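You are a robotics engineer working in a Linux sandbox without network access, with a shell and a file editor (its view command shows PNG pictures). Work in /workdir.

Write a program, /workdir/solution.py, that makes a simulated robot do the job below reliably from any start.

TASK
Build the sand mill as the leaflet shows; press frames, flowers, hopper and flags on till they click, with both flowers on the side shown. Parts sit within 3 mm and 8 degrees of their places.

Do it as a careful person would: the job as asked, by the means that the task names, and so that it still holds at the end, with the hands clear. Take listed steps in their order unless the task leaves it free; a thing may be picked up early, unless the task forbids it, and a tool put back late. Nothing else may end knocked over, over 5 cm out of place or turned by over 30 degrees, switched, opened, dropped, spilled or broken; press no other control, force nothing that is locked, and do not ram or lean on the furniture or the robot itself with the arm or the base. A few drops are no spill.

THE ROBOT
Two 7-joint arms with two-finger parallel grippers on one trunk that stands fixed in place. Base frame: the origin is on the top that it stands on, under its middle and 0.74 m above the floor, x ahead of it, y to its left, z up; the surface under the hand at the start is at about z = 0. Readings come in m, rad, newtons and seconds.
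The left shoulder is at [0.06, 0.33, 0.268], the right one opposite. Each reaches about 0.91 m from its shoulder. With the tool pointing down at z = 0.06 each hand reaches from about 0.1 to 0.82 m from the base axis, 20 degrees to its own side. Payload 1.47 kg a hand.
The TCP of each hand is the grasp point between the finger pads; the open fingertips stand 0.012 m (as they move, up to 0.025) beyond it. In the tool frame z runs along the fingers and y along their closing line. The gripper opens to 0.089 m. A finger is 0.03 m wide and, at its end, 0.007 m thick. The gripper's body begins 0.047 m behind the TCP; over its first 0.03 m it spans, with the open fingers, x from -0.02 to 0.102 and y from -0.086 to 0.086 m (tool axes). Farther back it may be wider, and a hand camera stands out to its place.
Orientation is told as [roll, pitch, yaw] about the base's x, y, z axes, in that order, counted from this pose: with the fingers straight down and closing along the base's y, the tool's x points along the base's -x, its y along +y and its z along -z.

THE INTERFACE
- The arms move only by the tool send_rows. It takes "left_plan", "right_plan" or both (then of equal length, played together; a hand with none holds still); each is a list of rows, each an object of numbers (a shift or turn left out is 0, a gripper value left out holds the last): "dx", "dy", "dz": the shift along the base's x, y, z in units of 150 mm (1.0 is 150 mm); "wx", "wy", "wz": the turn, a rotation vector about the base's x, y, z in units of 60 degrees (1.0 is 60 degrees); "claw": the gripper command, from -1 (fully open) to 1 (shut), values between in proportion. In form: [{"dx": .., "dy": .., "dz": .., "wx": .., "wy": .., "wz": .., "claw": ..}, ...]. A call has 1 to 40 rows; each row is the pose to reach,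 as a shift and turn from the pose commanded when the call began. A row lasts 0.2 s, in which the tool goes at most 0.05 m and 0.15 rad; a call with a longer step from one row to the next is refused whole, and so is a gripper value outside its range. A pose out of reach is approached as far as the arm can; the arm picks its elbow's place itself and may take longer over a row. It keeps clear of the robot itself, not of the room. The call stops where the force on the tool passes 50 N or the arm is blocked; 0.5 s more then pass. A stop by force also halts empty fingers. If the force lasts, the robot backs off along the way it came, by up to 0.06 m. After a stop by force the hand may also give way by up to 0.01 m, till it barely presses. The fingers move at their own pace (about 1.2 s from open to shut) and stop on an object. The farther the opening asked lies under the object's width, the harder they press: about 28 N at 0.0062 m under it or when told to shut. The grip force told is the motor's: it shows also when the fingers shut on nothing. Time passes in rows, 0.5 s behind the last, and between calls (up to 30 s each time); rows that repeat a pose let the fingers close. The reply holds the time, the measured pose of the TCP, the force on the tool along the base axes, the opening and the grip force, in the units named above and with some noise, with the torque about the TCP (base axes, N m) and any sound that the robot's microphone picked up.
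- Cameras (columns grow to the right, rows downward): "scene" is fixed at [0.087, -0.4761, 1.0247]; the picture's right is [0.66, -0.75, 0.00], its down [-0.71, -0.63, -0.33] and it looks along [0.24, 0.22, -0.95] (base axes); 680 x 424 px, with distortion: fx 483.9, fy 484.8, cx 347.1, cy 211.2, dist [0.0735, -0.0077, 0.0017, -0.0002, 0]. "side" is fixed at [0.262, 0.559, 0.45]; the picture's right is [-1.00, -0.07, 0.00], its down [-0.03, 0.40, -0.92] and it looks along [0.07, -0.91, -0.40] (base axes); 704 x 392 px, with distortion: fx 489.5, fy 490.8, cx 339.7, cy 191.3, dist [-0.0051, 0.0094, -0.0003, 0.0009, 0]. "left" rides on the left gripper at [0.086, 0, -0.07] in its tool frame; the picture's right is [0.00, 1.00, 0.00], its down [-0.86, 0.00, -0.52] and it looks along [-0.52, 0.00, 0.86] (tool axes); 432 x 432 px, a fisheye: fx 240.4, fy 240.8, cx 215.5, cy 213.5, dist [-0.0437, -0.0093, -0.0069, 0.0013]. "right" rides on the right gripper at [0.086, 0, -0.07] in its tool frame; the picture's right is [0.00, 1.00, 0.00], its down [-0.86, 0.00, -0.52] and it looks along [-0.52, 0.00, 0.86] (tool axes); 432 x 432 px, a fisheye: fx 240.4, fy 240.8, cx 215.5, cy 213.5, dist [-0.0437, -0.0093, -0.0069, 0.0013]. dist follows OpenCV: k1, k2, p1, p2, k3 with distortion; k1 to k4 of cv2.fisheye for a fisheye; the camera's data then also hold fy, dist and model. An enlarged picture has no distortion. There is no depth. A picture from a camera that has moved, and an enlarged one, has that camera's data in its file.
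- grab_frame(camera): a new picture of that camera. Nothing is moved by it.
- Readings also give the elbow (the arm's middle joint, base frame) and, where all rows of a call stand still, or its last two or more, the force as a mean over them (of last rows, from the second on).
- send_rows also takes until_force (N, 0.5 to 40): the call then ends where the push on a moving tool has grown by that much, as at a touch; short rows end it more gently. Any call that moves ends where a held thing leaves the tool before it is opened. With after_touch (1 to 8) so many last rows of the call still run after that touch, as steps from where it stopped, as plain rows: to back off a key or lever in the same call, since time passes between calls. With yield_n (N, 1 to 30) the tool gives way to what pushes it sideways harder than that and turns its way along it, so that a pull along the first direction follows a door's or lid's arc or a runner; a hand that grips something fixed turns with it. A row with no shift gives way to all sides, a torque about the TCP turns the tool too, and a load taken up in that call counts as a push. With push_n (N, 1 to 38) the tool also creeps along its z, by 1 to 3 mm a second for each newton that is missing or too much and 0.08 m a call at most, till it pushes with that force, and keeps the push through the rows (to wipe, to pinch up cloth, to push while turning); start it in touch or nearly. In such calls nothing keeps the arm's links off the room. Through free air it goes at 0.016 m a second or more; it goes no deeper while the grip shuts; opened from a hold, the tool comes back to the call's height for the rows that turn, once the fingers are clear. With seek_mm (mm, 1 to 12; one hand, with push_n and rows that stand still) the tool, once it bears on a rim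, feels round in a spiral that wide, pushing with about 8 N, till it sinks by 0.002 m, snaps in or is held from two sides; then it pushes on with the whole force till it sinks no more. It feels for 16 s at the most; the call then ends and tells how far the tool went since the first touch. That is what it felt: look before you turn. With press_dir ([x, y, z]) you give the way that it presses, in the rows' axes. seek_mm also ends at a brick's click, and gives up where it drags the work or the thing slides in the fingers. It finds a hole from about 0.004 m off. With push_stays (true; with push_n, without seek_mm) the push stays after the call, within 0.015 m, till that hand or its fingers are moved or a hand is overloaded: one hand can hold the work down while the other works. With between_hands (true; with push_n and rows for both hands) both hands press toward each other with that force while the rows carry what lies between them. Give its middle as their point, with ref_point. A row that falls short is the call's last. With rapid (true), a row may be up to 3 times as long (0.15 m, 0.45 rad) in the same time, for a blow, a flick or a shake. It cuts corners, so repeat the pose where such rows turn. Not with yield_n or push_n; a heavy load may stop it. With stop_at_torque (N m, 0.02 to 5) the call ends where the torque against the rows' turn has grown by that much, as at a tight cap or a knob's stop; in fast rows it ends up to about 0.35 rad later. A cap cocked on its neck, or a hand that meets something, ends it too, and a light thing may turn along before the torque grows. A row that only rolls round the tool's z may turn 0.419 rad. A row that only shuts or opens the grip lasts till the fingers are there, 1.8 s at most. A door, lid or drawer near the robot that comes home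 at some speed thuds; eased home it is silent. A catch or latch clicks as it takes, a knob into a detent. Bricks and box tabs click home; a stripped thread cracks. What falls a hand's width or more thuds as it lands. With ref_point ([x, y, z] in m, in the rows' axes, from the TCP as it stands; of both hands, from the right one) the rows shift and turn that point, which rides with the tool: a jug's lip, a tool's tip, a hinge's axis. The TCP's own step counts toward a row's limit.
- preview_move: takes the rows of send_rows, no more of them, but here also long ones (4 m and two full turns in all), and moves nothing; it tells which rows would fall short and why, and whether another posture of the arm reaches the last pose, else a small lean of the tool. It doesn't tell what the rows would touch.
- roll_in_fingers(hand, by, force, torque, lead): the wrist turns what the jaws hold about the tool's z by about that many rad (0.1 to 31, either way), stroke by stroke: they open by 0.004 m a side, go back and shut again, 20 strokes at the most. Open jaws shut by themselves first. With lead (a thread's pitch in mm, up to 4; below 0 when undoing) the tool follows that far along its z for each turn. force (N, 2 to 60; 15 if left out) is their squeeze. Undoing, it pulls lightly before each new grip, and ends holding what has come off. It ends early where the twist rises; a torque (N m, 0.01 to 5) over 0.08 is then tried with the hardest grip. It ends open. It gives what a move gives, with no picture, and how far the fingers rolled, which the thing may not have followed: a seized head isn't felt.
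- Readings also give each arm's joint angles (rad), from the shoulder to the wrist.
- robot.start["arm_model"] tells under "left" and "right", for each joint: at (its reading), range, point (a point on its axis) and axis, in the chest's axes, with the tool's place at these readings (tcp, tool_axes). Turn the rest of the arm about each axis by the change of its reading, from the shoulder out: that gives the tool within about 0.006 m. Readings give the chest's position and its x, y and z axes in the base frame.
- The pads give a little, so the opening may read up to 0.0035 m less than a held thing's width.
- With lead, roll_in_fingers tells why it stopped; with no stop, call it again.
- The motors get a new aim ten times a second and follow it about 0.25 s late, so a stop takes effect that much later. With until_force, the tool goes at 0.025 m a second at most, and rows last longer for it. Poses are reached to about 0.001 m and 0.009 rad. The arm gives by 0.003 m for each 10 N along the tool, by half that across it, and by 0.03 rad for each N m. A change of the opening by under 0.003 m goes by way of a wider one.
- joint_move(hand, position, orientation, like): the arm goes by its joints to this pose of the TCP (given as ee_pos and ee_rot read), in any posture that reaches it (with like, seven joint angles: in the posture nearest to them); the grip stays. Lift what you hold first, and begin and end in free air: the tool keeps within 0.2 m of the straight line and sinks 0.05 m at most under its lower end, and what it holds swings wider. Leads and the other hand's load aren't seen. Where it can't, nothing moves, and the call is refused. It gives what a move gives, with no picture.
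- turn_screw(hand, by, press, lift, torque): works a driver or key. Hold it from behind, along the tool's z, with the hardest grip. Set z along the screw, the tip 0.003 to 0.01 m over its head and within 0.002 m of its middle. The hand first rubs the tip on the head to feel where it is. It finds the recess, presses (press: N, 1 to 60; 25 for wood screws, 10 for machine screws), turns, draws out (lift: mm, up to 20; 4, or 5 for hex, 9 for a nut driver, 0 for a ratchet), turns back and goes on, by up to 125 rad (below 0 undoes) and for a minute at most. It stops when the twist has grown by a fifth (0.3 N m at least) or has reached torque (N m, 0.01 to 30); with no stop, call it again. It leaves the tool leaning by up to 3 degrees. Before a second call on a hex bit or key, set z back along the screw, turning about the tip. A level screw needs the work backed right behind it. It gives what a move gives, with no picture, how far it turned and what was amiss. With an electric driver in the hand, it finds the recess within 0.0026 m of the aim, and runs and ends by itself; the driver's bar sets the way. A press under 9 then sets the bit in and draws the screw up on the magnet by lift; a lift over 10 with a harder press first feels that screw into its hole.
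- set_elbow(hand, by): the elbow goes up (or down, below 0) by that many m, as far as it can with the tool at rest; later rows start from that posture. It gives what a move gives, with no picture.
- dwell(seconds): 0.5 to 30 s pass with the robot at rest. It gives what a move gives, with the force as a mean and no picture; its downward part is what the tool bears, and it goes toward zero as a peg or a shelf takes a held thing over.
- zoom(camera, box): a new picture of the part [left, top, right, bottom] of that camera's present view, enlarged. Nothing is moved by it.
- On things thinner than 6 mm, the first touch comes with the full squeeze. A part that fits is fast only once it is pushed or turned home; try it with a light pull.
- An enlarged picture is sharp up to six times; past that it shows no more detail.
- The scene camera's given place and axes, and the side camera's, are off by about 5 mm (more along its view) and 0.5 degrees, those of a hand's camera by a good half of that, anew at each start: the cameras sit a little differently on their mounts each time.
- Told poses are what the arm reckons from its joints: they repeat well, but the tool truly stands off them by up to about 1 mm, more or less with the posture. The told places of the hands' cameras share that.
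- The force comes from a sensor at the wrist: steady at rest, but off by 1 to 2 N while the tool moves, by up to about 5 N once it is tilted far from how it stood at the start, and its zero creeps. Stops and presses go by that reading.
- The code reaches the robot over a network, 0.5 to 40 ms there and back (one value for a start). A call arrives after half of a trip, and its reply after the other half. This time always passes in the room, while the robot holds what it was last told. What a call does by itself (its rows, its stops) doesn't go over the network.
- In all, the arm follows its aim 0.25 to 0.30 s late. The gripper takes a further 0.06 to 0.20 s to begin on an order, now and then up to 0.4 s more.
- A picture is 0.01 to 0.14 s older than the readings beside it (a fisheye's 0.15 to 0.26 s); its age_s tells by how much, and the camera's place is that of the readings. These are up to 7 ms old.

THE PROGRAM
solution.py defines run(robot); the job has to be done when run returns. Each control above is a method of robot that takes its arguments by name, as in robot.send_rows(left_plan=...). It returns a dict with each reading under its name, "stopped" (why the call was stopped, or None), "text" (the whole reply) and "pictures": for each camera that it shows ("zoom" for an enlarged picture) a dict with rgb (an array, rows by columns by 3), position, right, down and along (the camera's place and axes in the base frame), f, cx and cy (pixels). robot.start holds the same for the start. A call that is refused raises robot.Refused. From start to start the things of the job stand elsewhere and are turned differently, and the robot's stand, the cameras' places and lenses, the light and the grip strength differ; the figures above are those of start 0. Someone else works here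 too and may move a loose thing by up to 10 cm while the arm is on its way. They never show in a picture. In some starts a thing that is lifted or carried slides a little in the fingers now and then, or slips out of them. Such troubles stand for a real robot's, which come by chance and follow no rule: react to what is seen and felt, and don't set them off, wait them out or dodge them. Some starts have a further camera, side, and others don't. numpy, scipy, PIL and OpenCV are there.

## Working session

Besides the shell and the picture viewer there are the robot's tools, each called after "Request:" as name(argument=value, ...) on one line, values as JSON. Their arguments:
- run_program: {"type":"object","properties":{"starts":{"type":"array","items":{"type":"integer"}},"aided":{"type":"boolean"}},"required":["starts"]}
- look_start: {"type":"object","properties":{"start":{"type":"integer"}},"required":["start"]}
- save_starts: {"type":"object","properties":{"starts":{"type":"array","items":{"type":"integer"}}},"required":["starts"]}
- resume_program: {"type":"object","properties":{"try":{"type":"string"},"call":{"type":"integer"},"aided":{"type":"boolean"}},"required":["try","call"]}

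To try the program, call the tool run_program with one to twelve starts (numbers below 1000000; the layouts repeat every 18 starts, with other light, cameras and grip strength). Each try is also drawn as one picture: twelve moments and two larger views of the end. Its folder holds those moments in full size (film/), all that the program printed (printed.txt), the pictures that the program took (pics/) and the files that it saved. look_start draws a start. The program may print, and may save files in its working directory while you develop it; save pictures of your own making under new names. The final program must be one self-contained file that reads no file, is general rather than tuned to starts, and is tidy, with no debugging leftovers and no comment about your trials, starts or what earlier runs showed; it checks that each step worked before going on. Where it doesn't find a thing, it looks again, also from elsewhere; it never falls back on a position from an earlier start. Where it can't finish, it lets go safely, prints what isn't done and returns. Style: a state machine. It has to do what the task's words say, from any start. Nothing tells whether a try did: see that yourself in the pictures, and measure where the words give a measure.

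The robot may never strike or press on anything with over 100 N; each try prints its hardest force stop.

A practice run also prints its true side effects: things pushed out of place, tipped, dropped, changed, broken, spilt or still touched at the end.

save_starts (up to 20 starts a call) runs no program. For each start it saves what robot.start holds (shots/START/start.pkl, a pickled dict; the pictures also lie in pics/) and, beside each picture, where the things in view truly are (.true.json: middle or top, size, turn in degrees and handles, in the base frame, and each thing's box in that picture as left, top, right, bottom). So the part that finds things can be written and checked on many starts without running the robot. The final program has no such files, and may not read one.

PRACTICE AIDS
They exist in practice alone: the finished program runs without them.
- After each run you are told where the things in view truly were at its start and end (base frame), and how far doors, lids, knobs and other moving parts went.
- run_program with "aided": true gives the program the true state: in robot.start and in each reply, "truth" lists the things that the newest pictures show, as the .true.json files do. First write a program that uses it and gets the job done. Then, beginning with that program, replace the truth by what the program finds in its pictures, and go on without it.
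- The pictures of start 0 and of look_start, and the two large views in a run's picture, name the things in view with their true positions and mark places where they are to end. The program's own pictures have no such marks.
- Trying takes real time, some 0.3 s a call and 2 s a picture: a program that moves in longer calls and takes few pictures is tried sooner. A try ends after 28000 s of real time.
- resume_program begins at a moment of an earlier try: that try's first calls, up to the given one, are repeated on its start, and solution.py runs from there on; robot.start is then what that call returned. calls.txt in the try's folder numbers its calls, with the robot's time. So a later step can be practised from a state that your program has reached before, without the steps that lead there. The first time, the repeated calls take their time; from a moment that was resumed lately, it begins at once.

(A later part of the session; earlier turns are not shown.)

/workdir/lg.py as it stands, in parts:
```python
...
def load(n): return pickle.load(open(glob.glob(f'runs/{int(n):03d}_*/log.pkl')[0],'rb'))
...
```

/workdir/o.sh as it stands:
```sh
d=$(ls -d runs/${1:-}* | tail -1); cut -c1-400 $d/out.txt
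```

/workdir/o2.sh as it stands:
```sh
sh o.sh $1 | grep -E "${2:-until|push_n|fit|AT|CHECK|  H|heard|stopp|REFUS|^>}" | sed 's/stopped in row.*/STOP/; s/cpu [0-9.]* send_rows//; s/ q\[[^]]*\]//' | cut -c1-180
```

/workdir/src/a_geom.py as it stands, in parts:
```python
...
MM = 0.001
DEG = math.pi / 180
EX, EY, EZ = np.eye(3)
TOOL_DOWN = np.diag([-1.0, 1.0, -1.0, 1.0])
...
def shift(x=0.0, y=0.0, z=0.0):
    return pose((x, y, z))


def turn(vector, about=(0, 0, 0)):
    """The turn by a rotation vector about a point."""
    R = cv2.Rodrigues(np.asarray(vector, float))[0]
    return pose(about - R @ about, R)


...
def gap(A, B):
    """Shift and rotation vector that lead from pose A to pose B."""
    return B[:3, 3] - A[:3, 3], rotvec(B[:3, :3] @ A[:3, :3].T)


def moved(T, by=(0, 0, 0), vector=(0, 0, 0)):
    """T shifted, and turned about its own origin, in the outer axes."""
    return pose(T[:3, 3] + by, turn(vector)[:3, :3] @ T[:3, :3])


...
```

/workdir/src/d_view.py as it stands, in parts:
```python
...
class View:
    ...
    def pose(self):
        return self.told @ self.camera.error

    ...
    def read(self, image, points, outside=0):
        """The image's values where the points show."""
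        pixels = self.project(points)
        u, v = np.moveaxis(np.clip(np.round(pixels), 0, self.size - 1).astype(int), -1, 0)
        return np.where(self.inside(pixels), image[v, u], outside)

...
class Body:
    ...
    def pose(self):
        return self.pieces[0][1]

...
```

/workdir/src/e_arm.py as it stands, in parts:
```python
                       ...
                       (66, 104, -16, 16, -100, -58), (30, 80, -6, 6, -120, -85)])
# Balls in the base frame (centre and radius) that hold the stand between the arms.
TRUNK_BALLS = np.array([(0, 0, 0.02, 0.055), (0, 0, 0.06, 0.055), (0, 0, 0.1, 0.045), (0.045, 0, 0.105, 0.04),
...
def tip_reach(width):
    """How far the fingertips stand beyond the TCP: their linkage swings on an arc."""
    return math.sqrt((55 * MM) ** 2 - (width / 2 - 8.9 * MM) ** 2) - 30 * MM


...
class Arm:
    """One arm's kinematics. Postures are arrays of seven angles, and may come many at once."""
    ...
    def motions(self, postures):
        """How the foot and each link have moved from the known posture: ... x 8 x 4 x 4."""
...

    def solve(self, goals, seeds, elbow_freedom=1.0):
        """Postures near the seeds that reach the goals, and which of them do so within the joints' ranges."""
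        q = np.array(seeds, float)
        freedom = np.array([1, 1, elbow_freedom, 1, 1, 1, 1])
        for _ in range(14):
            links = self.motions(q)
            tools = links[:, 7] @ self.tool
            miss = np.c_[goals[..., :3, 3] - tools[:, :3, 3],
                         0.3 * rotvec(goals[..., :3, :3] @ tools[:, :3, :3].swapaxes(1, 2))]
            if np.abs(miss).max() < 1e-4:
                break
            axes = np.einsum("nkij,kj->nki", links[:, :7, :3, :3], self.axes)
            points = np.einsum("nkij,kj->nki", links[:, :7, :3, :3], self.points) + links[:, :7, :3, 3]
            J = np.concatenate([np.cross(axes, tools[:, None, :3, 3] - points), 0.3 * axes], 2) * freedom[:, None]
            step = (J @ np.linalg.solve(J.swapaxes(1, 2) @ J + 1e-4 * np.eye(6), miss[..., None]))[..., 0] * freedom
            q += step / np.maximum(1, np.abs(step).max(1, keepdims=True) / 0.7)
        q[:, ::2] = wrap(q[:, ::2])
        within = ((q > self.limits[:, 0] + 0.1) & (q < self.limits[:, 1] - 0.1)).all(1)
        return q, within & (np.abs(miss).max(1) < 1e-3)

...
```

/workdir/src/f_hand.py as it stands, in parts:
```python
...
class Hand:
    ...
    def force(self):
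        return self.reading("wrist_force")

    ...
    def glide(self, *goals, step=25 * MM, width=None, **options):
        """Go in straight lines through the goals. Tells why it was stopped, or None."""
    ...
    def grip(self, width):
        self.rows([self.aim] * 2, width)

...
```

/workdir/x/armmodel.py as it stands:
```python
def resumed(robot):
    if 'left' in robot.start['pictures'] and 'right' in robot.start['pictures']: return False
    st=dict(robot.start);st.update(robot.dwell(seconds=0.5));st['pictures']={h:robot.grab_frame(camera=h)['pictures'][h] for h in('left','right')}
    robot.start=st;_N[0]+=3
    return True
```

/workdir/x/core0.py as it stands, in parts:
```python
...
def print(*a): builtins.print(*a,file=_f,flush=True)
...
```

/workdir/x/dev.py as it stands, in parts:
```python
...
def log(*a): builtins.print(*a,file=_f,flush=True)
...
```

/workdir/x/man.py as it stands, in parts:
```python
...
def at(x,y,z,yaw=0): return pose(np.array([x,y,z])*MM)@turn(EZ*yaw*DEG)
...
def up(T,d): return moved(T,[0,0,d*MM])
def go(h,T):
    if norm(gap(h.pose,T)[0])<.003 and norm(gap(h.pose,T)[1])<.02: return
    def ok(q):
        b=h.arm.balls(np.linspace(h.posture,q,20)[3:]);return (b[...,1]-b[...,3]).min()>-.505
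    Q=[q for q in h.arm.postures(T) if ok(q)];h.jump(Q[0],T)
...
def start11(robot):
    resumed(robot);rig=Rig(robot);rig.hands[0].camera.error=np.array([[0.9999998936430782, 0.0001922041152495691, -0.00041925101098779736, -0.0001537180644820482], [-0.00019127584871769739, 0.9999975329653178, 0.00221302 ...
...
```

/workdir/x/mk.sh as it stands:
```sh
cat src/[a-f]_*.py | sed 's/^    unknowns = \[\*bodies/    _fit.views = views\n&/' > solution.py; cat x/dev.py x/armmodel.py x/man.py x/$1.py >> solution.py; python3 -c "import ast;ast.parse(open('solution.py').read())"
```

```bash
cd /workdir && sh o2.sh "" "^>|leant"
```

```text
> [-4.9  2.3 18.8]
> z0 [ 0.1 -0.3  0.3] [ 0.1 -0.3 -0.2] [ 0.05 -0.    0.  ] [] 
> z0.5 [ 0.1 -0.3  0.3] [-0.1 -0.2 -0.1] [ 0.04 -0.03  0.  ] [] 
> z1 [ 0.2 -0.2  0.3] [ 0.1  0.9 -0.2] [ 0.07 -0.   -0.01] ['heard: snap'] 
> z1.5 [ 0.4 -0.4  2.2] [-0.1 -0.2 -0.6] [ 0.05 -0.02  0.  ] ['heard: pop'] 
> z2 [ 0.4 -0.4  1.8] [ 0.   0.  -0.5] [ 0.    0.   -0.01] [] 
> z3 [ 0.3 -0.2  3. ] [-0.1  0.1 -0.6] [-0.01 -0.03 -0.01] [] 
> z4 [ 0.1 -0.3  3.7] [-0.2  0.  -0.7] [ 0.01 -0.04 -0.01] [] 
> z5 [ 0.1 -0.2  4.6] [-0.  -0.1 -0.8] [ 0.02 -0.02 -0.01] [] 
> z6 [ 0.1 -0.2  5.4] [-0.  -0.3 -0.5] [ 0.04 -0.02 -0.01] [] 
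> z7 [0.4 0.  7.5] [-0.  -0.2 -0.4] [ 0.03 -0.02 -0.01] [] 
> z8 [ 0.1 -0.1  8.2] [-0.  -0.2 -0.5] [ 0.03 -0.02 -0.01] [] 
> z6 [ 0.1 -0.2  6. ] [-0.2 -0.2 -0.4] [ 0.03 -0.04 -0.01] [] 
> z3 [ 0.4 -0.1  2.9] [-0.2 -0.1 -0.4] [ 0.02 -0.04 -0.01] [] 
> z2 [ 0.2 -0.3  1.9] [-0.2  0.  -0.6] [-0.01 -0.04 -0.01] [] 
> z1 [ 0.1 -0.1  1.5] [-0.2  0.3  1.3] [-0.01  0.   -0.01] [] 
> z0 [0.1 0.  1.4] [-0.1 -0.1  2.4] [-0.03 -0.05  0.  ] [] 
> z-1 [-0.2  0.3  1.1] [ 0.5 -0.7  4.3] [-0.04 -0.03  0.  ] [] 
> z-2 [-0.5  0.5  1. ] [ 0.1 -1.2  6.6] [-0.08 -0.03  0.01] [] 
> z-3 [-0.6  0.7  0.9] [ 0.4 -1.7  8.3] [-0.11 -0.04  0.01] [] 
> z-4 [0.1 0.2 0.2] [ 2.7 -3.2 10. ] [-0.05  0.1   0.04] ['heard: snap'] 
> z-2 [0.1 0.2 0.2] [ 1.4 -1.5  5.5] [0.01 0.12 0.03] [] 
> z0 [0.1 0.2 0.3] [ 0.1 -0.   0.4] [0.06 0.1  0.03] [] 
> z1 [0.2 0.1 0.3] [-0.4  0.6 -3. ] [0.05 0.05 0.02] [] 
> z2 [0.1 0.1 2.1] [-0.1 -0.2 -0.7] [ 0.04 -0.02 -0.01] ['heard: pop'] 
> z3 [-0.   0.2  2.9] [-0.2 -0.3 -0.5] [ 0.04 -0.04  0.  ] [] 
> z0 [-0.2  0.6  1.3] [-0.  -0.6  3. ] [ 0.01 -0.04  0.  ] [] 
> x1 [0.4 0.3 1.1] [-0.7  0.   2.1] [ 0.08  0.07 -0.01] [] 
> x2 [1.  0.2 1.1] [-1.8 -0.7  2.2] [ 0.02  0.08 -0.01] [] 
> x3 [2.6 0.2 1. ] [-1.8 -0.6  2.6] [ 0.02  0.1  -0.01] [] 
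> x4 [3.4 0.4 1.3] [-1.7 -0.6  2.7] [-0.    0.1  -0.01] [] 
> x0 [0.5 0.4 1.1] [ 1.  -0.7  3.7] [-0.02 -0.13 -0.02] [] 
> x-2 [-1.2  0.3  1.1] [ 1.  -0.2  3.5] [ 0.01 -0.13 -0.02] [] 
> x-4 [-3.   0.3  1.1] [ 1.2 -0.3  3.3] [ 0.02 -0.11  0.  ] [] 
> x0 [-0.7  0.2  0.9] [-1.4  0.1  2.6] [ 0.05  0.12 -0.03] [] 
> z-1 [-0.9  0.4  0.8] [-0.3 -0.8  5.1] [-0.04  0.03 -0.01] [] 
> z-2 [-0.6  0.4  0.8] [-0.5 -0.7  6.7] [-0.04  0.1  -0.01] [] 
> z-3 [ 0.3  0.3 -0.1] [ 1.1 -2.4  8.1] [-0.    0.1   0.02] ['heard: snap'] 
> z-4 [ 0.3  0.3 -0.1] [ 1.8 -3.4 10.5] [-0.03  0.07  0.03] [] 
> z-6 [ 0.3  0.3 -0.2] [ 3.3 -5.5 15.3] [-0.05  0.06  0.02] [] 
> z-8 [ 0.1  0.1 -0.8] [ 4.5 -6.9 18.7] [0.01 0.16 0.05] [] 
> z-11 [-0.5  0.7 -3.4] [ 3.9 -6.7 18.8] [-0.08  0.14  0.09] [] 
> z-14 [-0.7  0.7 -5.9] [ 2.7 -6.3 19. ] [-0.    0.15  0.08] [] 
> z-8 [-0.7  0.6 -5.9] [-1.4 -0.3  4.7] [0.12 0.09 0.08] [] 
> z-3 [ 0.4 -0.3 -5.6] [-3.   2.2 -5.8] [ 0.24 -0.01 -0.13] [] 
> z0 [ 0.2 -0.3 -0.3] [-0.3 -0.3 -0.4] [ 0.05 -0.05 -0.01] ['heard: pop'] 
> z1 [-0.   0.1  0.4] [ 1.3 -0.6 -0.8] [ 0.01 -0.15 -0.03] [] 
> z2 [-0.2  0.   1.6] [ 0.4  0.1 -0.9] [ 0.02 -0.09 -0.02] [] 
> z0 [ 0.3  0.  -0.4] [-0.2  0.1 -0.5] [ 0.01 -0.07  0.  ] [] 
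> y1 [-0.3  1.   0.2] [-0.2 -1.  -0.8] [-0.05 -0.08  0.  ] [] 
> y2 [-0.1  1.6  0. ] [-0.2 -2.4 -0.1] [-0.14 -0.11  0.  ] [] 
> y0 [0.1 0.1 0. ] [-0.3 -0.3 -0.4] [ 0.05 -0.05 -0.01] [] 
> y-1 [-0.4 -0.3  0. ] [ 0.4  1.4 -0.3] [ 0.18 -0.12 -0.04] [] 
> y-2 [-0.1 -0.9  0.1] [-0.3  3.4 -1. ] [ 0.35 -0.04 -0.05] [] 
> y0 [ 0.6  0.2 -0.1] [-0.5  0.  -0.3] [ 0.06 -0.06 -0.01] [] 
```

```bash
cd /workdir
cat > x/lib.py <<'EOF'
import glob,pickle,json,sys,time
exec(''.join(open(f).read() for f in sorted(glob.glob('/workdir/src/*.py'))))
np.set_printoptions(suppress=True,precision=3,linewidth=170)
def start(i): return pickle.load(open(f'/workdir/shots/{i}/start.pkl','rb'))
def arms(i):
    s=start(i);c=pose(s["chest position"], np.array(s["chest axes"]).T);return {h:Arm(s['arm_model'][h],c) for h in('left','right')}
def P3(T): return '(%s | %s)'%(' '.join('%.1f'%v for v in T[:3,3]/MM),' '.join('%.1f'%v for v in Rotation.from_matrix(T[:3,:3]).as_euler('xyz',degrees=True)))
def D3(A,B):
    d=gap(A,B);return '[%s | %s]'%(' '.join('%.2f'%v for v in d[0]/MM),' '.join('%.2f'%v for v in d[1]/DEG))
import warnings;warnings.filterwarnings('ignore',message='Gimbal')
EOF
cat > x/t7.py <<'EOF'
exec(open('x/lib.py').read())
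A=arms(11)['right']
D=[d[-5:] for r in('018','023') for d in pickle.load(open(f'runs/{r}_start11/D.pkl','rb'))]
def jac(arm,q):
    links=arm.motions(q);tool=links[7]@arm.tool
    axes=np.einsum("kij,kj->ki",links[:7,:3,:3],arm.axes);pts=np.einsum("kij,kj->ki",links[:7,:3,:3],arm.points)+links[:7,:3,3]
    return np.c_[np.cross(axes,tool[:3,3]-pts),axes].T
for q,T,P,F,M in D[::2]:
    J=jac(A,q);e=np.concatenate(gap(T,P));dq=np.linalg.pinv(J)@e;tau=J.T@np.r_[F,M]
    print((dq*1000).round(1),tau.round(2))
EOF
python3 x/t7.py
```

```text
[-0.9  3.1  3.1 -4.7 -3.2  4.9  7.8] [ 0.1   0.05  0.11 -0.02  0.01 -0.03  0.  ]
[ -0.4  -0.5  -0.5 -12.1   1.5  11.3   1.5] [ 0.15 -2.3   0.11 -2.4   0.09 -0.13 -0.01]
[ -0.1  -1.6  -0.7 -22.2   1.7  19.7   0.6] [ 0.25 -5.1   0.2  -4.99  0.11  0.08 -0.01]
[  0.   -6.    1.8 -28.   -0.1  25.4   5.1] [ 0.32 -6.6   0.26 -7.29  0.12 -0.87 -0.01]
[  0.3 -10.5  -0.2 -34.8   2.   32.    1.4] [ 0.51 -8.93  0.39 -9.8   0.27 -1.11 -0.01]
[ -0.  -15.2   1.2 -40.7  -0.7  35.9   2.8] [  0.59 -10.56   0.5  -11.55   0.19  -1.49  -0.  ]
[-0.3 -2.3 -2.7 -4.6  6.   6.8 -3.9] [ 0.52 -1.41  0.49 -1.4   0.19 -0.09  0.02]
[ -0.4  -3.5  -1.9 -14.4   3.6  14.3  -1.8] [ 0.4  -3.77  0.36 -4.    0.11 -0.63  0.01]
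[ -0.5  -7.9  -0.8 -16.6   1.5  16.    1.4] [ 0.34 -4.98  0.31 -5.16  0.01 -0.88  0.02]
[  0.3 -12.9   0.1 -24.1   2.5  22.1   3.6] [ 1.29 -7.94  1.12 -7.93  0.52 -0.95  0.04]
[  1.2 -17.    3.8 -31.2  -2.3  28.4   9.7] [  1.84  -9.74   1.62 -10.09   0.78  -1.48   0.14]
[-0.5  0.5  1.1 -1.9 -3.6  4.1  2.9] [-0.01 -0.19 -0.01 -0.15 -0.01 -0.02  0.01]
[ 0.1 -4.2  0.5 -8.  -1.5 10.7  0.6] [ 0.2  -2.57  0.13 -2.21  0.08 -0.17  0.01]
[  0.1  -8.1   0.9 -15.4  -2.8  16.3   1. ] [ 0.34 -4.94  0.23 -4.65  0.09 -0.64 -0.  ]
[ -0.1 -12.2   1.6 -23.2  -3.   21.8   4.8] [ 0.26 -7.38  0.12 -7.59  0.02 -1.51  0.01]
[ -0.3 -17.2   1.1 -29.1  -3.5  26.3   3.5] [-0.06 -9.69 -0.2  -9.95 -0.13 -1.97  0.01]
[ -0.3 -22.3   2.2 -35.5  -5.5  31.4   6. ] [  0.01 -11.88  -0.19 -12.23  -0.12  -2.4   -0.  ]
[ -0.9 -19.    0.6 -32.1  -5.1  25.4   1.6] [ -0.34 -10.68  -0.48 -11.85  -0.24  -2.84  -0.01]
[ -1.3  -8.    0.9 -19.7  -5.3  12.7   3.4] [-0.45 -5.93 -0.51 -6.66 -0.22 -1.64  0.01]
[-0.3 -0.7  1.9 -8.9 -4.1  5.9  4.4] [-0.37 -1.96 -0.36 -2.28 -0.17 -0.63  0.01]
[-0.3  0.3  0.9 -0.9 -2.7  2.6  2.2] [0.12 0.04 0.13 0.06 0.01 0.02 0.01]
```

```bash
cd /workdir && cat >> x/t7.py <<'EOF'
print()
from scipy.optimize import nnls
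X=[];Y=[]
for q,T,P,F,M in D:
    if F[2]<3: continue
    J=jac(A,q);e=np.concatenate(gap(T,P));W=np.r_[F,M];tau=J.T@W;w=np.array([1,1,1,.1,.1,.1])
    X.append(np.c_[J*tau,W*[1,1,0,0,0,0],W*[0,0,1,0,0,0],W*[0,0,0,1,1,1]]*w[:,None]);Y.append(e*w)
    if len(X)%4==0: print((e*1000).round(1),W, (np.linalg.pinv(J)@(e-W*[.00015,.00015,.0003,.03,.03,.03])*1000).round(1),tau.round(1))
X=np.concatenate(X);Y=np.concatenate(Y);c,r=nnls(X,Y);print(c*1000,(X@c-Y).reshape(-1,6).std(0)*1000)
EOF
python3 x/t7.py | sed -n '23,$p'
```

```text
[ 2.2  2.2  8.2  4.1 -1.8 -2.2] [-3.   -1.9  16.3  -0.32  0.34  0.01] [ -0.2  -5.3  -0.9  -1.3   1.9 -11.5   0.5] [ 0.2 -5.1  0.2 -5.   0.1  0.1 -0. ]
[ 3.5  3.8 15.6 10.4 -8.5 -2.2] [-2.7  -0.6  26.8  -0.27  0.34  0.01] [ -0.  -10.1   0.2  -8.    1.2  -8.2   2. ] [ 0.5 -8.9  0.4 -9.8  0.3 -1.1 -0. ]
[ 0.7  0.8  4.2  2.9  1.2 -3.2] [-1.5   0.1   7.2  -0.21  0.07 -0.02] [-0.4 -4.  -2.7 -0.5  5.7 -3.1 -3.4] [ 0.5 -2.6  0.4 -2.4  0.1 -0.1  0. ]
[ 2.1  3.5 13.3 12.4 -8.4 -4.2] [-3.4   1.2  21.4  -0.37  0.22 -0.04] [  0.1 -14.2  -1.7  -0.5   5.1 -12.9  -1.3] [ 1.3 -7.9  1.1 -7.9  0.5 -0.9  0. ]
[ 0.3  0.2  1.9 -2.  -0.1  1.1] [-1.1  -0.4   4.   -0.01  0.    0.  ] [-0.2  1.2  0.3 -3.8 -1.8  3.7  0.2] [ 0.2 -1.4  0.2 -1.1  0.1 -0.  -0. ]
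[  3.    3.5   9.7   5.6 -10.7   0.1] [-1.   -0.7  17.   -0.07 -0.02 -0.02] [  0.   -0.9   1.2 -11.   -2.4  -0.7   2.4] [ 0.1 -6.2 -0.  -6.1 -0.  -1.   0. ]
[  5.8   6.4  17.6  13.  -18.3  -0. ] [-0.4  -0.5  29.5  -0.16 -0.06 -0.01] [  0.   -3.2  -0.2 -19.    0.3  -2.1  -0.4] [ -0.  -10.9  -0.2 -11.1  -0.1  -2.2   0. ]
[  5.8   5.2  13.7  11.  -18.4   0. ] [ 3.5   0.7  21.1  -0.09 -0.12 -0.02] [ -0.6  -2.7  -0.1 -16.1  -1.7  -1.4   0.1] [-0.8 -8.2 -0.8 -9.4 -0.4 -2.5  0. ]
[ 0.     0.815  0.     1.531  3.968  0.472  2.744  0.209  0.263 19.193] [0.322 0.431 0.328 0.234 0.222 0.168]
```

```bash
cd /workdir && python3 - <<'EOF'
s=open('src/e_arm.py').read()
s=s.replace('''            axes = np.einsum("nkij,kj->nki", links[:, :7, :3, :3], self.axes)
            points = np.einsum("nkij,kj->nki", links[:, :7, :3, :3], self.points) + links[:, :7, :3, 3]
            J = np.concatenate([np.cross(axes, tools[:, None, :3, 3] - points), 0.3 * axes], 2) * freedom[:, None]
''','''            J = self.twists(links) * np.repeat([1, 0.3], 3) * freedom[:, None]
''')
s=s.replace('''    def solve(self,''','''    def twists(self, links):
        """How the tool shifts and turns with each joint: ... x 7 x 6."""
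        joints, tcp = links[..., :7, :3, :], (links[..., 7:, :, :] @ self.tool)[..., :3, 3]
        axes = (joints[..., :3] @ self.axes[..., None])[..., 0]
        points = (joints[..., :3] @ self.points[..., None])[..., 0] + joints[..., 3]
        return np.concatenate([np.cross(axes, tcp - points), axes], -1)

    def give(self, posture, force, lever):
        """The shift and turn by which the tool yields to a force that acts so far from the TCP."""
        links = self.motions(posture)
        J, along = self.twists(links), (links[7] @ self.tool)[:3, 2]
        wrench = np.r_[force, np.cross(lever, force)]
        yielding = J.T @ (JOINT_GIVE * (J @ wrench)) + wrench * np.repeat([0.17 * MM, 0.022], 3)
        return yielding[:3] + 0.11 * MM * along * (along @ force), yielding[3:]

    def solve(self,''')
s=s.replace('''# Balls in the base frame''','''JOINT_GIVE = np.array([0.8, 0.8, 1.2, 1.4, 1.4, 1.2, 1.2]) * 1e-3   # rad for each N m
# Balls in the base frame''')
open('src/e_arm.py','w').write(s)
EOF
cat >> x/man.py <<'EOF'
def loaded(h,G,F,lever=None):
    by,v=h.arm.give(h.posture,np.array(F,float),G[:3,2]*.025 if lever is None else lever);return moved(G,by,v)
def heard(rig): return ','.join(re.findall('heard: (.*)',rig.readings['text']))
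EOF
cat > x/e9.py <<'EOF'
def run(robot):
    rig=start11(robot);R,L=rig.hands
    B=at(317.3,-58.3,0,93);X,Y=B[:3,0],B[:3,1]
    def tip(x,y,z,t=0): return B@shift(x*MM,y*MM,z*MM)@turn(EZ*90*DEG)@TOOL_DOWN@shift(z=-tip_reach(0))
    go(R,tip(0,0,230));R.grip(0.0);G=tip(0,0,185.5);R.glide(up(G,3),step=.008)
    def do(tag,*Fs):
        R.glide(*[up(G,2) if F is None else loaded(R,G,F) for F in Fs],step=.0015)
        log('>',tag,np.round((R.pose[:3,3]-G[:3,3])@B[:3,:3]/MM,1),np.round(R.force@B[:3,:3],1),heard(rig))
    for f in (4,8,12,18,26,12):
        do(f'press {f}',0*EZ,-f*EZ);do('  off',0*EZ,None)
    for f,s in ((4,1.5),(4,3),(8,3),(8,5),(14,5),(14,8)):
        do(f'press {f}',0*EZ,-f*EZ);do(f'  y+{s}',-f*EZ+s*Y);do(f'  y-{s}',-f*EZ-s*Y);do('  0',-f*EZ);do('  off',0*EZ,None)
EOF
sh x/mk.sh e9
```

```text
(no output)
```

Request:
resume_program(try="011_start11", call=256)

```text
start 11: the program ran to its end; ended at 398 s after 48 calls; force stops 0; side effects: none; picture: runs/025_start11/film.png
truly, at the start (base frame, m): green mill base middle [0.315, -0.055, 0.014], turned -87.0 degrees; white mill floor middle [0.184, -0.161, 0.008], turned -100.0 degrees; purple mill roof middle [0.357, -0.218, 0.008], turned -6.0 degrees; yellow mill wheel middle [0.291, 0.095, 0.031], turned -175.0 degrees; orange mill wheel middle [0.215, 0.213, 0.023], turned -160.0 degrees; red toy spade middle [0.39, -0.362, 0.053], turned -90.0 degrees; blue toy rake middle [0.39, -0.428, 0.048], turned -90.0 degrees; white sieve middle [0.436, -0.135, 0.014], turned -66.0 degrees; tall blue frame middle [0.395, 0.24, 0.055], turned -90.0 degrees; short teal frame middle [0.395, 0.19, 0.046], turned -90.0 degrees; tall blue frame middle [0.395, 0.14, 0.055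], turned -90.0 degrees; short teal frame middle [0.395, 0.09, 0.046], turned -90.0 degrees; pink flower middle [0.31, -0.366, 0.03], turned -105.0 degrees; yellow flag middle [0.488, -0.081, 0.004], turned -30.0 degrees; pink flower middle [0.27, -0.428, 0.03], turned -90.0 degrees; yellow flag middle [0.3, -0.254, 0.004], turned 38.0 degrees
truly, at the end (base frame, m): green mill base middle [0.317, -0.059, 0.014], turned -87.0 degrees; white mill floor middle [0.318, -0.059, 0.104], turned -87.0 degrees; purple mill roof middle [0.318, -0.058, 0.178], turned -87.0 degrees; yellow mill wheel middle [0.317, -0.065, 0.056], turned -177.0 degrees; orange mill wheel middle [0.318, -0.065, 0.139], turned -177.0 degrees; red toy spade middle [0.39, -0.362, 0.053], turned -90.0 degrees; blue toy rake middle [0.39, -0.428, 0.048], turned -90.0 degrees; white sieve middle [0.436, -0.135, 0.014], turned -66.0 degrees; tall blue frame middle [0.315, -0.029, 0.055], turned -87.0 degrees; short teal frame middle [0.316, -0.029, 0.138], turned -87.0 degrees; tall blue frame middle [0.319, -0.089, 0.055], turned -87.0 degrees; short teal frame middle [0.319, -0.089, 0.138], turned -87.0 degrees; pink flower middle [0.31, -0.366, 0.03], turned -105.0 degrees; yellow flag middle [0.488, -0.081, 0.004], turned -30.0 degrees; pink flower middle [0.27, -0.428, 0.03], turned -90.0 degrees; yellow flag middle [0.3, -0.254, 0.004], turned 38.0 degrees
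```

```bash
cd /workdir && sh o2.sh "" "^>|leant"
```

```text
> press 4 [-0.1  0.1  0.7] [-0.6  0.5  5. ] 
>   off [-0.2  0.2  1.6] [-0.3  0.   0.3] 
> press 8 [-0.2  0.   0.7] [-0.3  0.5  9.4] 
>   off [0.1 0.3 1.5] [-0.3  0.   0. ] 
> press 12 [-0.4  0.1  0.5] [-0.2  0.1 13.4] 
>   off [-0.2  0.2  1.6] [-0.3  0.   0.3] 
> press 18 [-0.6  0.2  0.3] [-0.9  0.3 18.6] 
>   off [-0.1  0.2  1.5] [-0.3  0.1  0.2] 
> press 26 [-0.1  0.1  0.2] [-0.5  0.5 25.7] 
>   off [0.1 0.1 1.6] [-0.1  0.3  0.4] 
> press 12 [-0.2  0.1  0.8] [-0.7  0.8 13.9] 
>   off [-0.2  0.2  1.9] [-0.2  0.4  0.3] 
> press 4 [ 0.1 -0.2  0.5] [-0.5  0.4  5.1] 
>   y+1.5 [0.1 0.1 0.5] [-0.5 -0.8  6.3] 
>   y-1.5 [-0.  -0.6  0.6] [-0.2  1.3  5. ] 
>   0 [-0.2 -0.3  0.5] [0.  0.2 5. ] 
>   off [-0.1 -0.3  1.7] [-0.1 -0.1  0.3] 
> press 4 [-0.  -0.3  0.7] [-0.4  0.5  5. ] 
>   y+3 [-0.5  0.5  0.6] [ 0.2 -1.3  6.3] 
>   y-3 [ 0.1 -1.2  0.7] [-0.3  1.2  5.1] 
>   0 [-0.3 -0.2  0.8] [0.2 0.4 4.7] 
>   off [ 0.1 -0.2  1.8] [0.  0.2 0. ] 
> press 8 [0.  0.  0.6] [-0.4  0.1  9.2] 
>   y+3 [-0.4  0.9  0.6] [ 0.1 -1.8 10.1] 
>   y-3 [-0.  -0.7  0.5] [-0.5  2.   9.1] 
>   0 [-0.1 -0.2  0.5] [-0.2  0.8  9.2] 
>   off [-0.1 -0.2  1.5] [0.  0.2 0.2] 
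> press 8 [-0.1 -0.2  0.7] [-0.3  0.   9.1] 
>   y+5 [-0.3  1.8  0.8] [ 0.3 -1.9 10.5] 
>   y-5 [ 0.2 -1.4  0.6] [-0.5  2.3  9.8] 
>   0 [ 0.1 -0.3  0.6] [-0.5  0.3  9.2] 
>   off [0.2 0.2 1.4] [ 0.1 -0.   0. ] 
> press 14 [0.  0.  0.4] [ 0.5  0.3 14.4] 
>   y+5 [-0.4  1.2  0.4] [-0.  -2.4 15.5] 
>   y-5 [ 0.1 -1.5  0.7] [-0.6  3.2 14.9] 
>   0 [-0.1 -0.1  0.5] [-0.2 -1.1 14.2] 
>   off [0.1 0.1 1.6] [-0.3  0.3 -0.1] 
> press 14 [-0.1  0.2  0.5] [-0.1 -0.1 14.3] 
>   y+8 [-0.3  2.5  0.6] [ 0.3 -2.5 15.2] 
>   y-8 [ 0.6 -2.9  0.8] [-0.3  3.2 13.7] 
>   0 [ 0.3 -0.7  0.6] [ 0.6 -1.4 14.5] 
>   off [0.6 0.1 2. ] [-0.1  0.2 -0.1] 
```

```bash
cd /workdir
cat > x/e9.py <<'EOF'
def run(robot):
    rig=start11(robot);R,L=rig.hands
    B=at(317.3,-58.3,0,93);X,Y=B[:3,0],B[:3,1]
    def tip(x,y,z,t=0): return B@shift(x*MM,y*MM,z*MM)@turn(EY*t*DEG)@turn(EZ*0*DEG)@TOOL_DOWN@shift(z=-tip_reach(0.05))
    G=tip(29,0,45,68);assert G[2,0]>.5
    go(R,up(moved(G,X*.07),100));go(R,moved(G,X*.06));R.grip(.07);R.glide(G,step=.01)
    def do(tag,T):
        R.glide(T,T,step=.0015)
        log('>',tag,np.round((R.pose[:3,3]-G[:3,3])@B[:3,:3]/MM,1),np.round((R.force-F0)@B[:3,:3],1),heard(rig))
    F0=R.force;R.grip(0);log('> grip',R.width,heard(rig))
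    for z in (0,.5,1,1.5,2,0,-1,-2,-3,0,1,0): do(f'z{z}',up(G,z))
    for z in (.5,1,0,-.5,-1,0): do(f'y{z}',moved(G,Y*z*MM))
    for z in (.5,1,0,-.5,-1,0): do(f'x{z}',moved(G,X*z*MM))
    R.grip(.07);log('> open',heard(rig));R.glide(moved(G,X*.06))
EOF
sh x/mk.sh e9
```

```text
(no output)
```

Request:
resume_program(try="011_start11", call=256)

```text
start 11: the program ran to its end; ended at 356 s after 34 calls; force stops 0; side effects: none; picture: runs/026_start11/film.png
truly, at the start (base frame, m): green mill base middle [0.315, -0.055, 0.014], turned -87.0 degrees; white mill floor middle [0.184, -0.161, 0.008], turned -100.0 degrees; purple mill roof middle [0.357, -0.218, 0.008], turned -6.0 degrees; yellow mill wheel middle [0.291, 0.095, 0.031], turned -175.0 degrees; orange mill wheel middle [0.215, 0.213, 0.023], turned -160.0 degrees; red toy spade middle [0.39, -0.362, 0.053], turned -90.0 degrees; blue toy rake middle [0.39, -0.428, 0.048], turned -90.0 degrees; white sieve middle [0.436, -0.135, 0.014], turned -66.0 degrees; tall blue frame middle [0.395, 0.24, 0.055], turned -90.0 degrees; short teal frame middle [0.395, 0.19, 0.046], turned -90.0 degrees; tall blue frame middle [0.395, 0.14, 0.055], turned -90.0 degrees; short teal frame middle [0.395, 0.09, 0.046], turned -90.0 degrees; pink flower middle [0.31, -0.366, 0.03], turned -105.0 degrees; yellow flag middle [0.488, -0.081, 0.004], turned -30.0 degrees; pink flower middle [0.27, -0.428, 0.03], turned -90.0 degrees; yellow flag middle [0.3, -0.254, 0.004], turned 38.0 degrees
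truly, at the end (base frame, m): green mill base middle [0.317, -0.059, 0.014], turned -87.0 degrees; white mill floor middle [0.317, -0.06, 0.105], turned -87.0 degrees; purple mill roof middle [0.317, -0.061, 0.179], turned -87.0 degrees; yellow mill wheel middle [0.317, -0.066, 0.057], turned 178.0 degrees; orange mill wheel middle [0.318, -0.067, 0.14], turned 178.0 degrees; red toy spade middle [0.39, -0.362, 0.053], turned -90.0 degrees; blue toy rake middle [0.39, -0.428, 0.048], turned -90.0 degrees; white sieve middle [0.436, -0.135, 0.014], turned -66.0 degrees; tall blue frame middle [0.316, -0.03, 0.056], turned -87.0 degrees; short teal frame middle [0.316, -0.031, 0.139], turned -87.0 degrees; tall blue frame middle [0.319, -0.089, 0.055], turned -87.0 degrees; short teal frame middle [0.319, -0.091, 0.138], turned -88.0 degrees; pink flower middle [0.31, -0.366, 0.03], turned -105.0 degrees; yellow flag middle [0.488, -0.081, 0.004], turned -30.0 degrees; pink flower middle [0.27, -0.428, 0.03], turned -90.0 degrees; yellow flag middle [0.3, -0.254, 0.004], turned 38.0 degrees
```

```bash
cd /workdir && sh o2.sh "" "^>|leant"
```

```text
> grip 0.0513 
> z0 [ 0.2 -0.  -0.7] [0.3 0.2 0. ] 
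> z0.5 [ 0.  -0.1  0.4] [0.1 0.2 0.2] 
> z1 [ 0.  -0.2  0.4] [0.4 0.3 0.2] 
> z1.5 [0.1 0.1 1. ] [ 0.3 -0.  -1.5] 
> z2 [-0.1 -0.   1.2] [ 0.3 -0.1 -1.3] 
> z0 [-0.1 -0.2  0.3] [0.3 0.2 2.4] 
> z-1 [-0.1 -0.3  0.2] [1.1 0.1 4.8] 
> z-2 [-0.2 -0.3  0. ] [1.8 0.2 7.5] 
> z-3 [-0.3 -0.3  0. ] [1.5 0.3 7.5] 
> z0 [-0.4 -0.3  0.3] [0.6 0.4 3.1] 
> z1 [-0.4 -0.3  0.4] [0.  0.1 0.6] 
> z0 [-0.4 -0.3  0.3] [0.6 0.3 2.5] 
> y0.5 [-0.1 -0.   0.3] [-0.2 -0.9  3. ] 
> y1 [0.  0.2 0.3] [ 0.2 -0.6  3.1] 
> y0 [0.  0.2 0.3] [ 0.6 -0.2  3. ] 
> y-0.5 [-0.1  0.2  0.3] [ 0.6 -0.   3.3] 
> y-1 [-0.1 -0.3  0.3] [0.3 1.2 2.8] 
> y0 [-0.1 -0.3  0.3] [ 0.5 -0.   2.9] 
> x0.5 [-0.1 -0.3  0.3] [ 0.2 -0.1  3. ] 
> x1 [0.5 0.2 0.4] [-1.  -0.2  2.8] 
> x0 [0.4 0.2 0.4] [-0.2  0.   3. ] 
> x-0.5 [-0.5  0.   0.4] [1.4 0.3 3.6] 
> x-1 [-0.5  0.   0.4] [1.2 0.1 3.5] 
> x0 [-0.5  0.   0.4] [0.6 0.1 3.4] 
> open 
```

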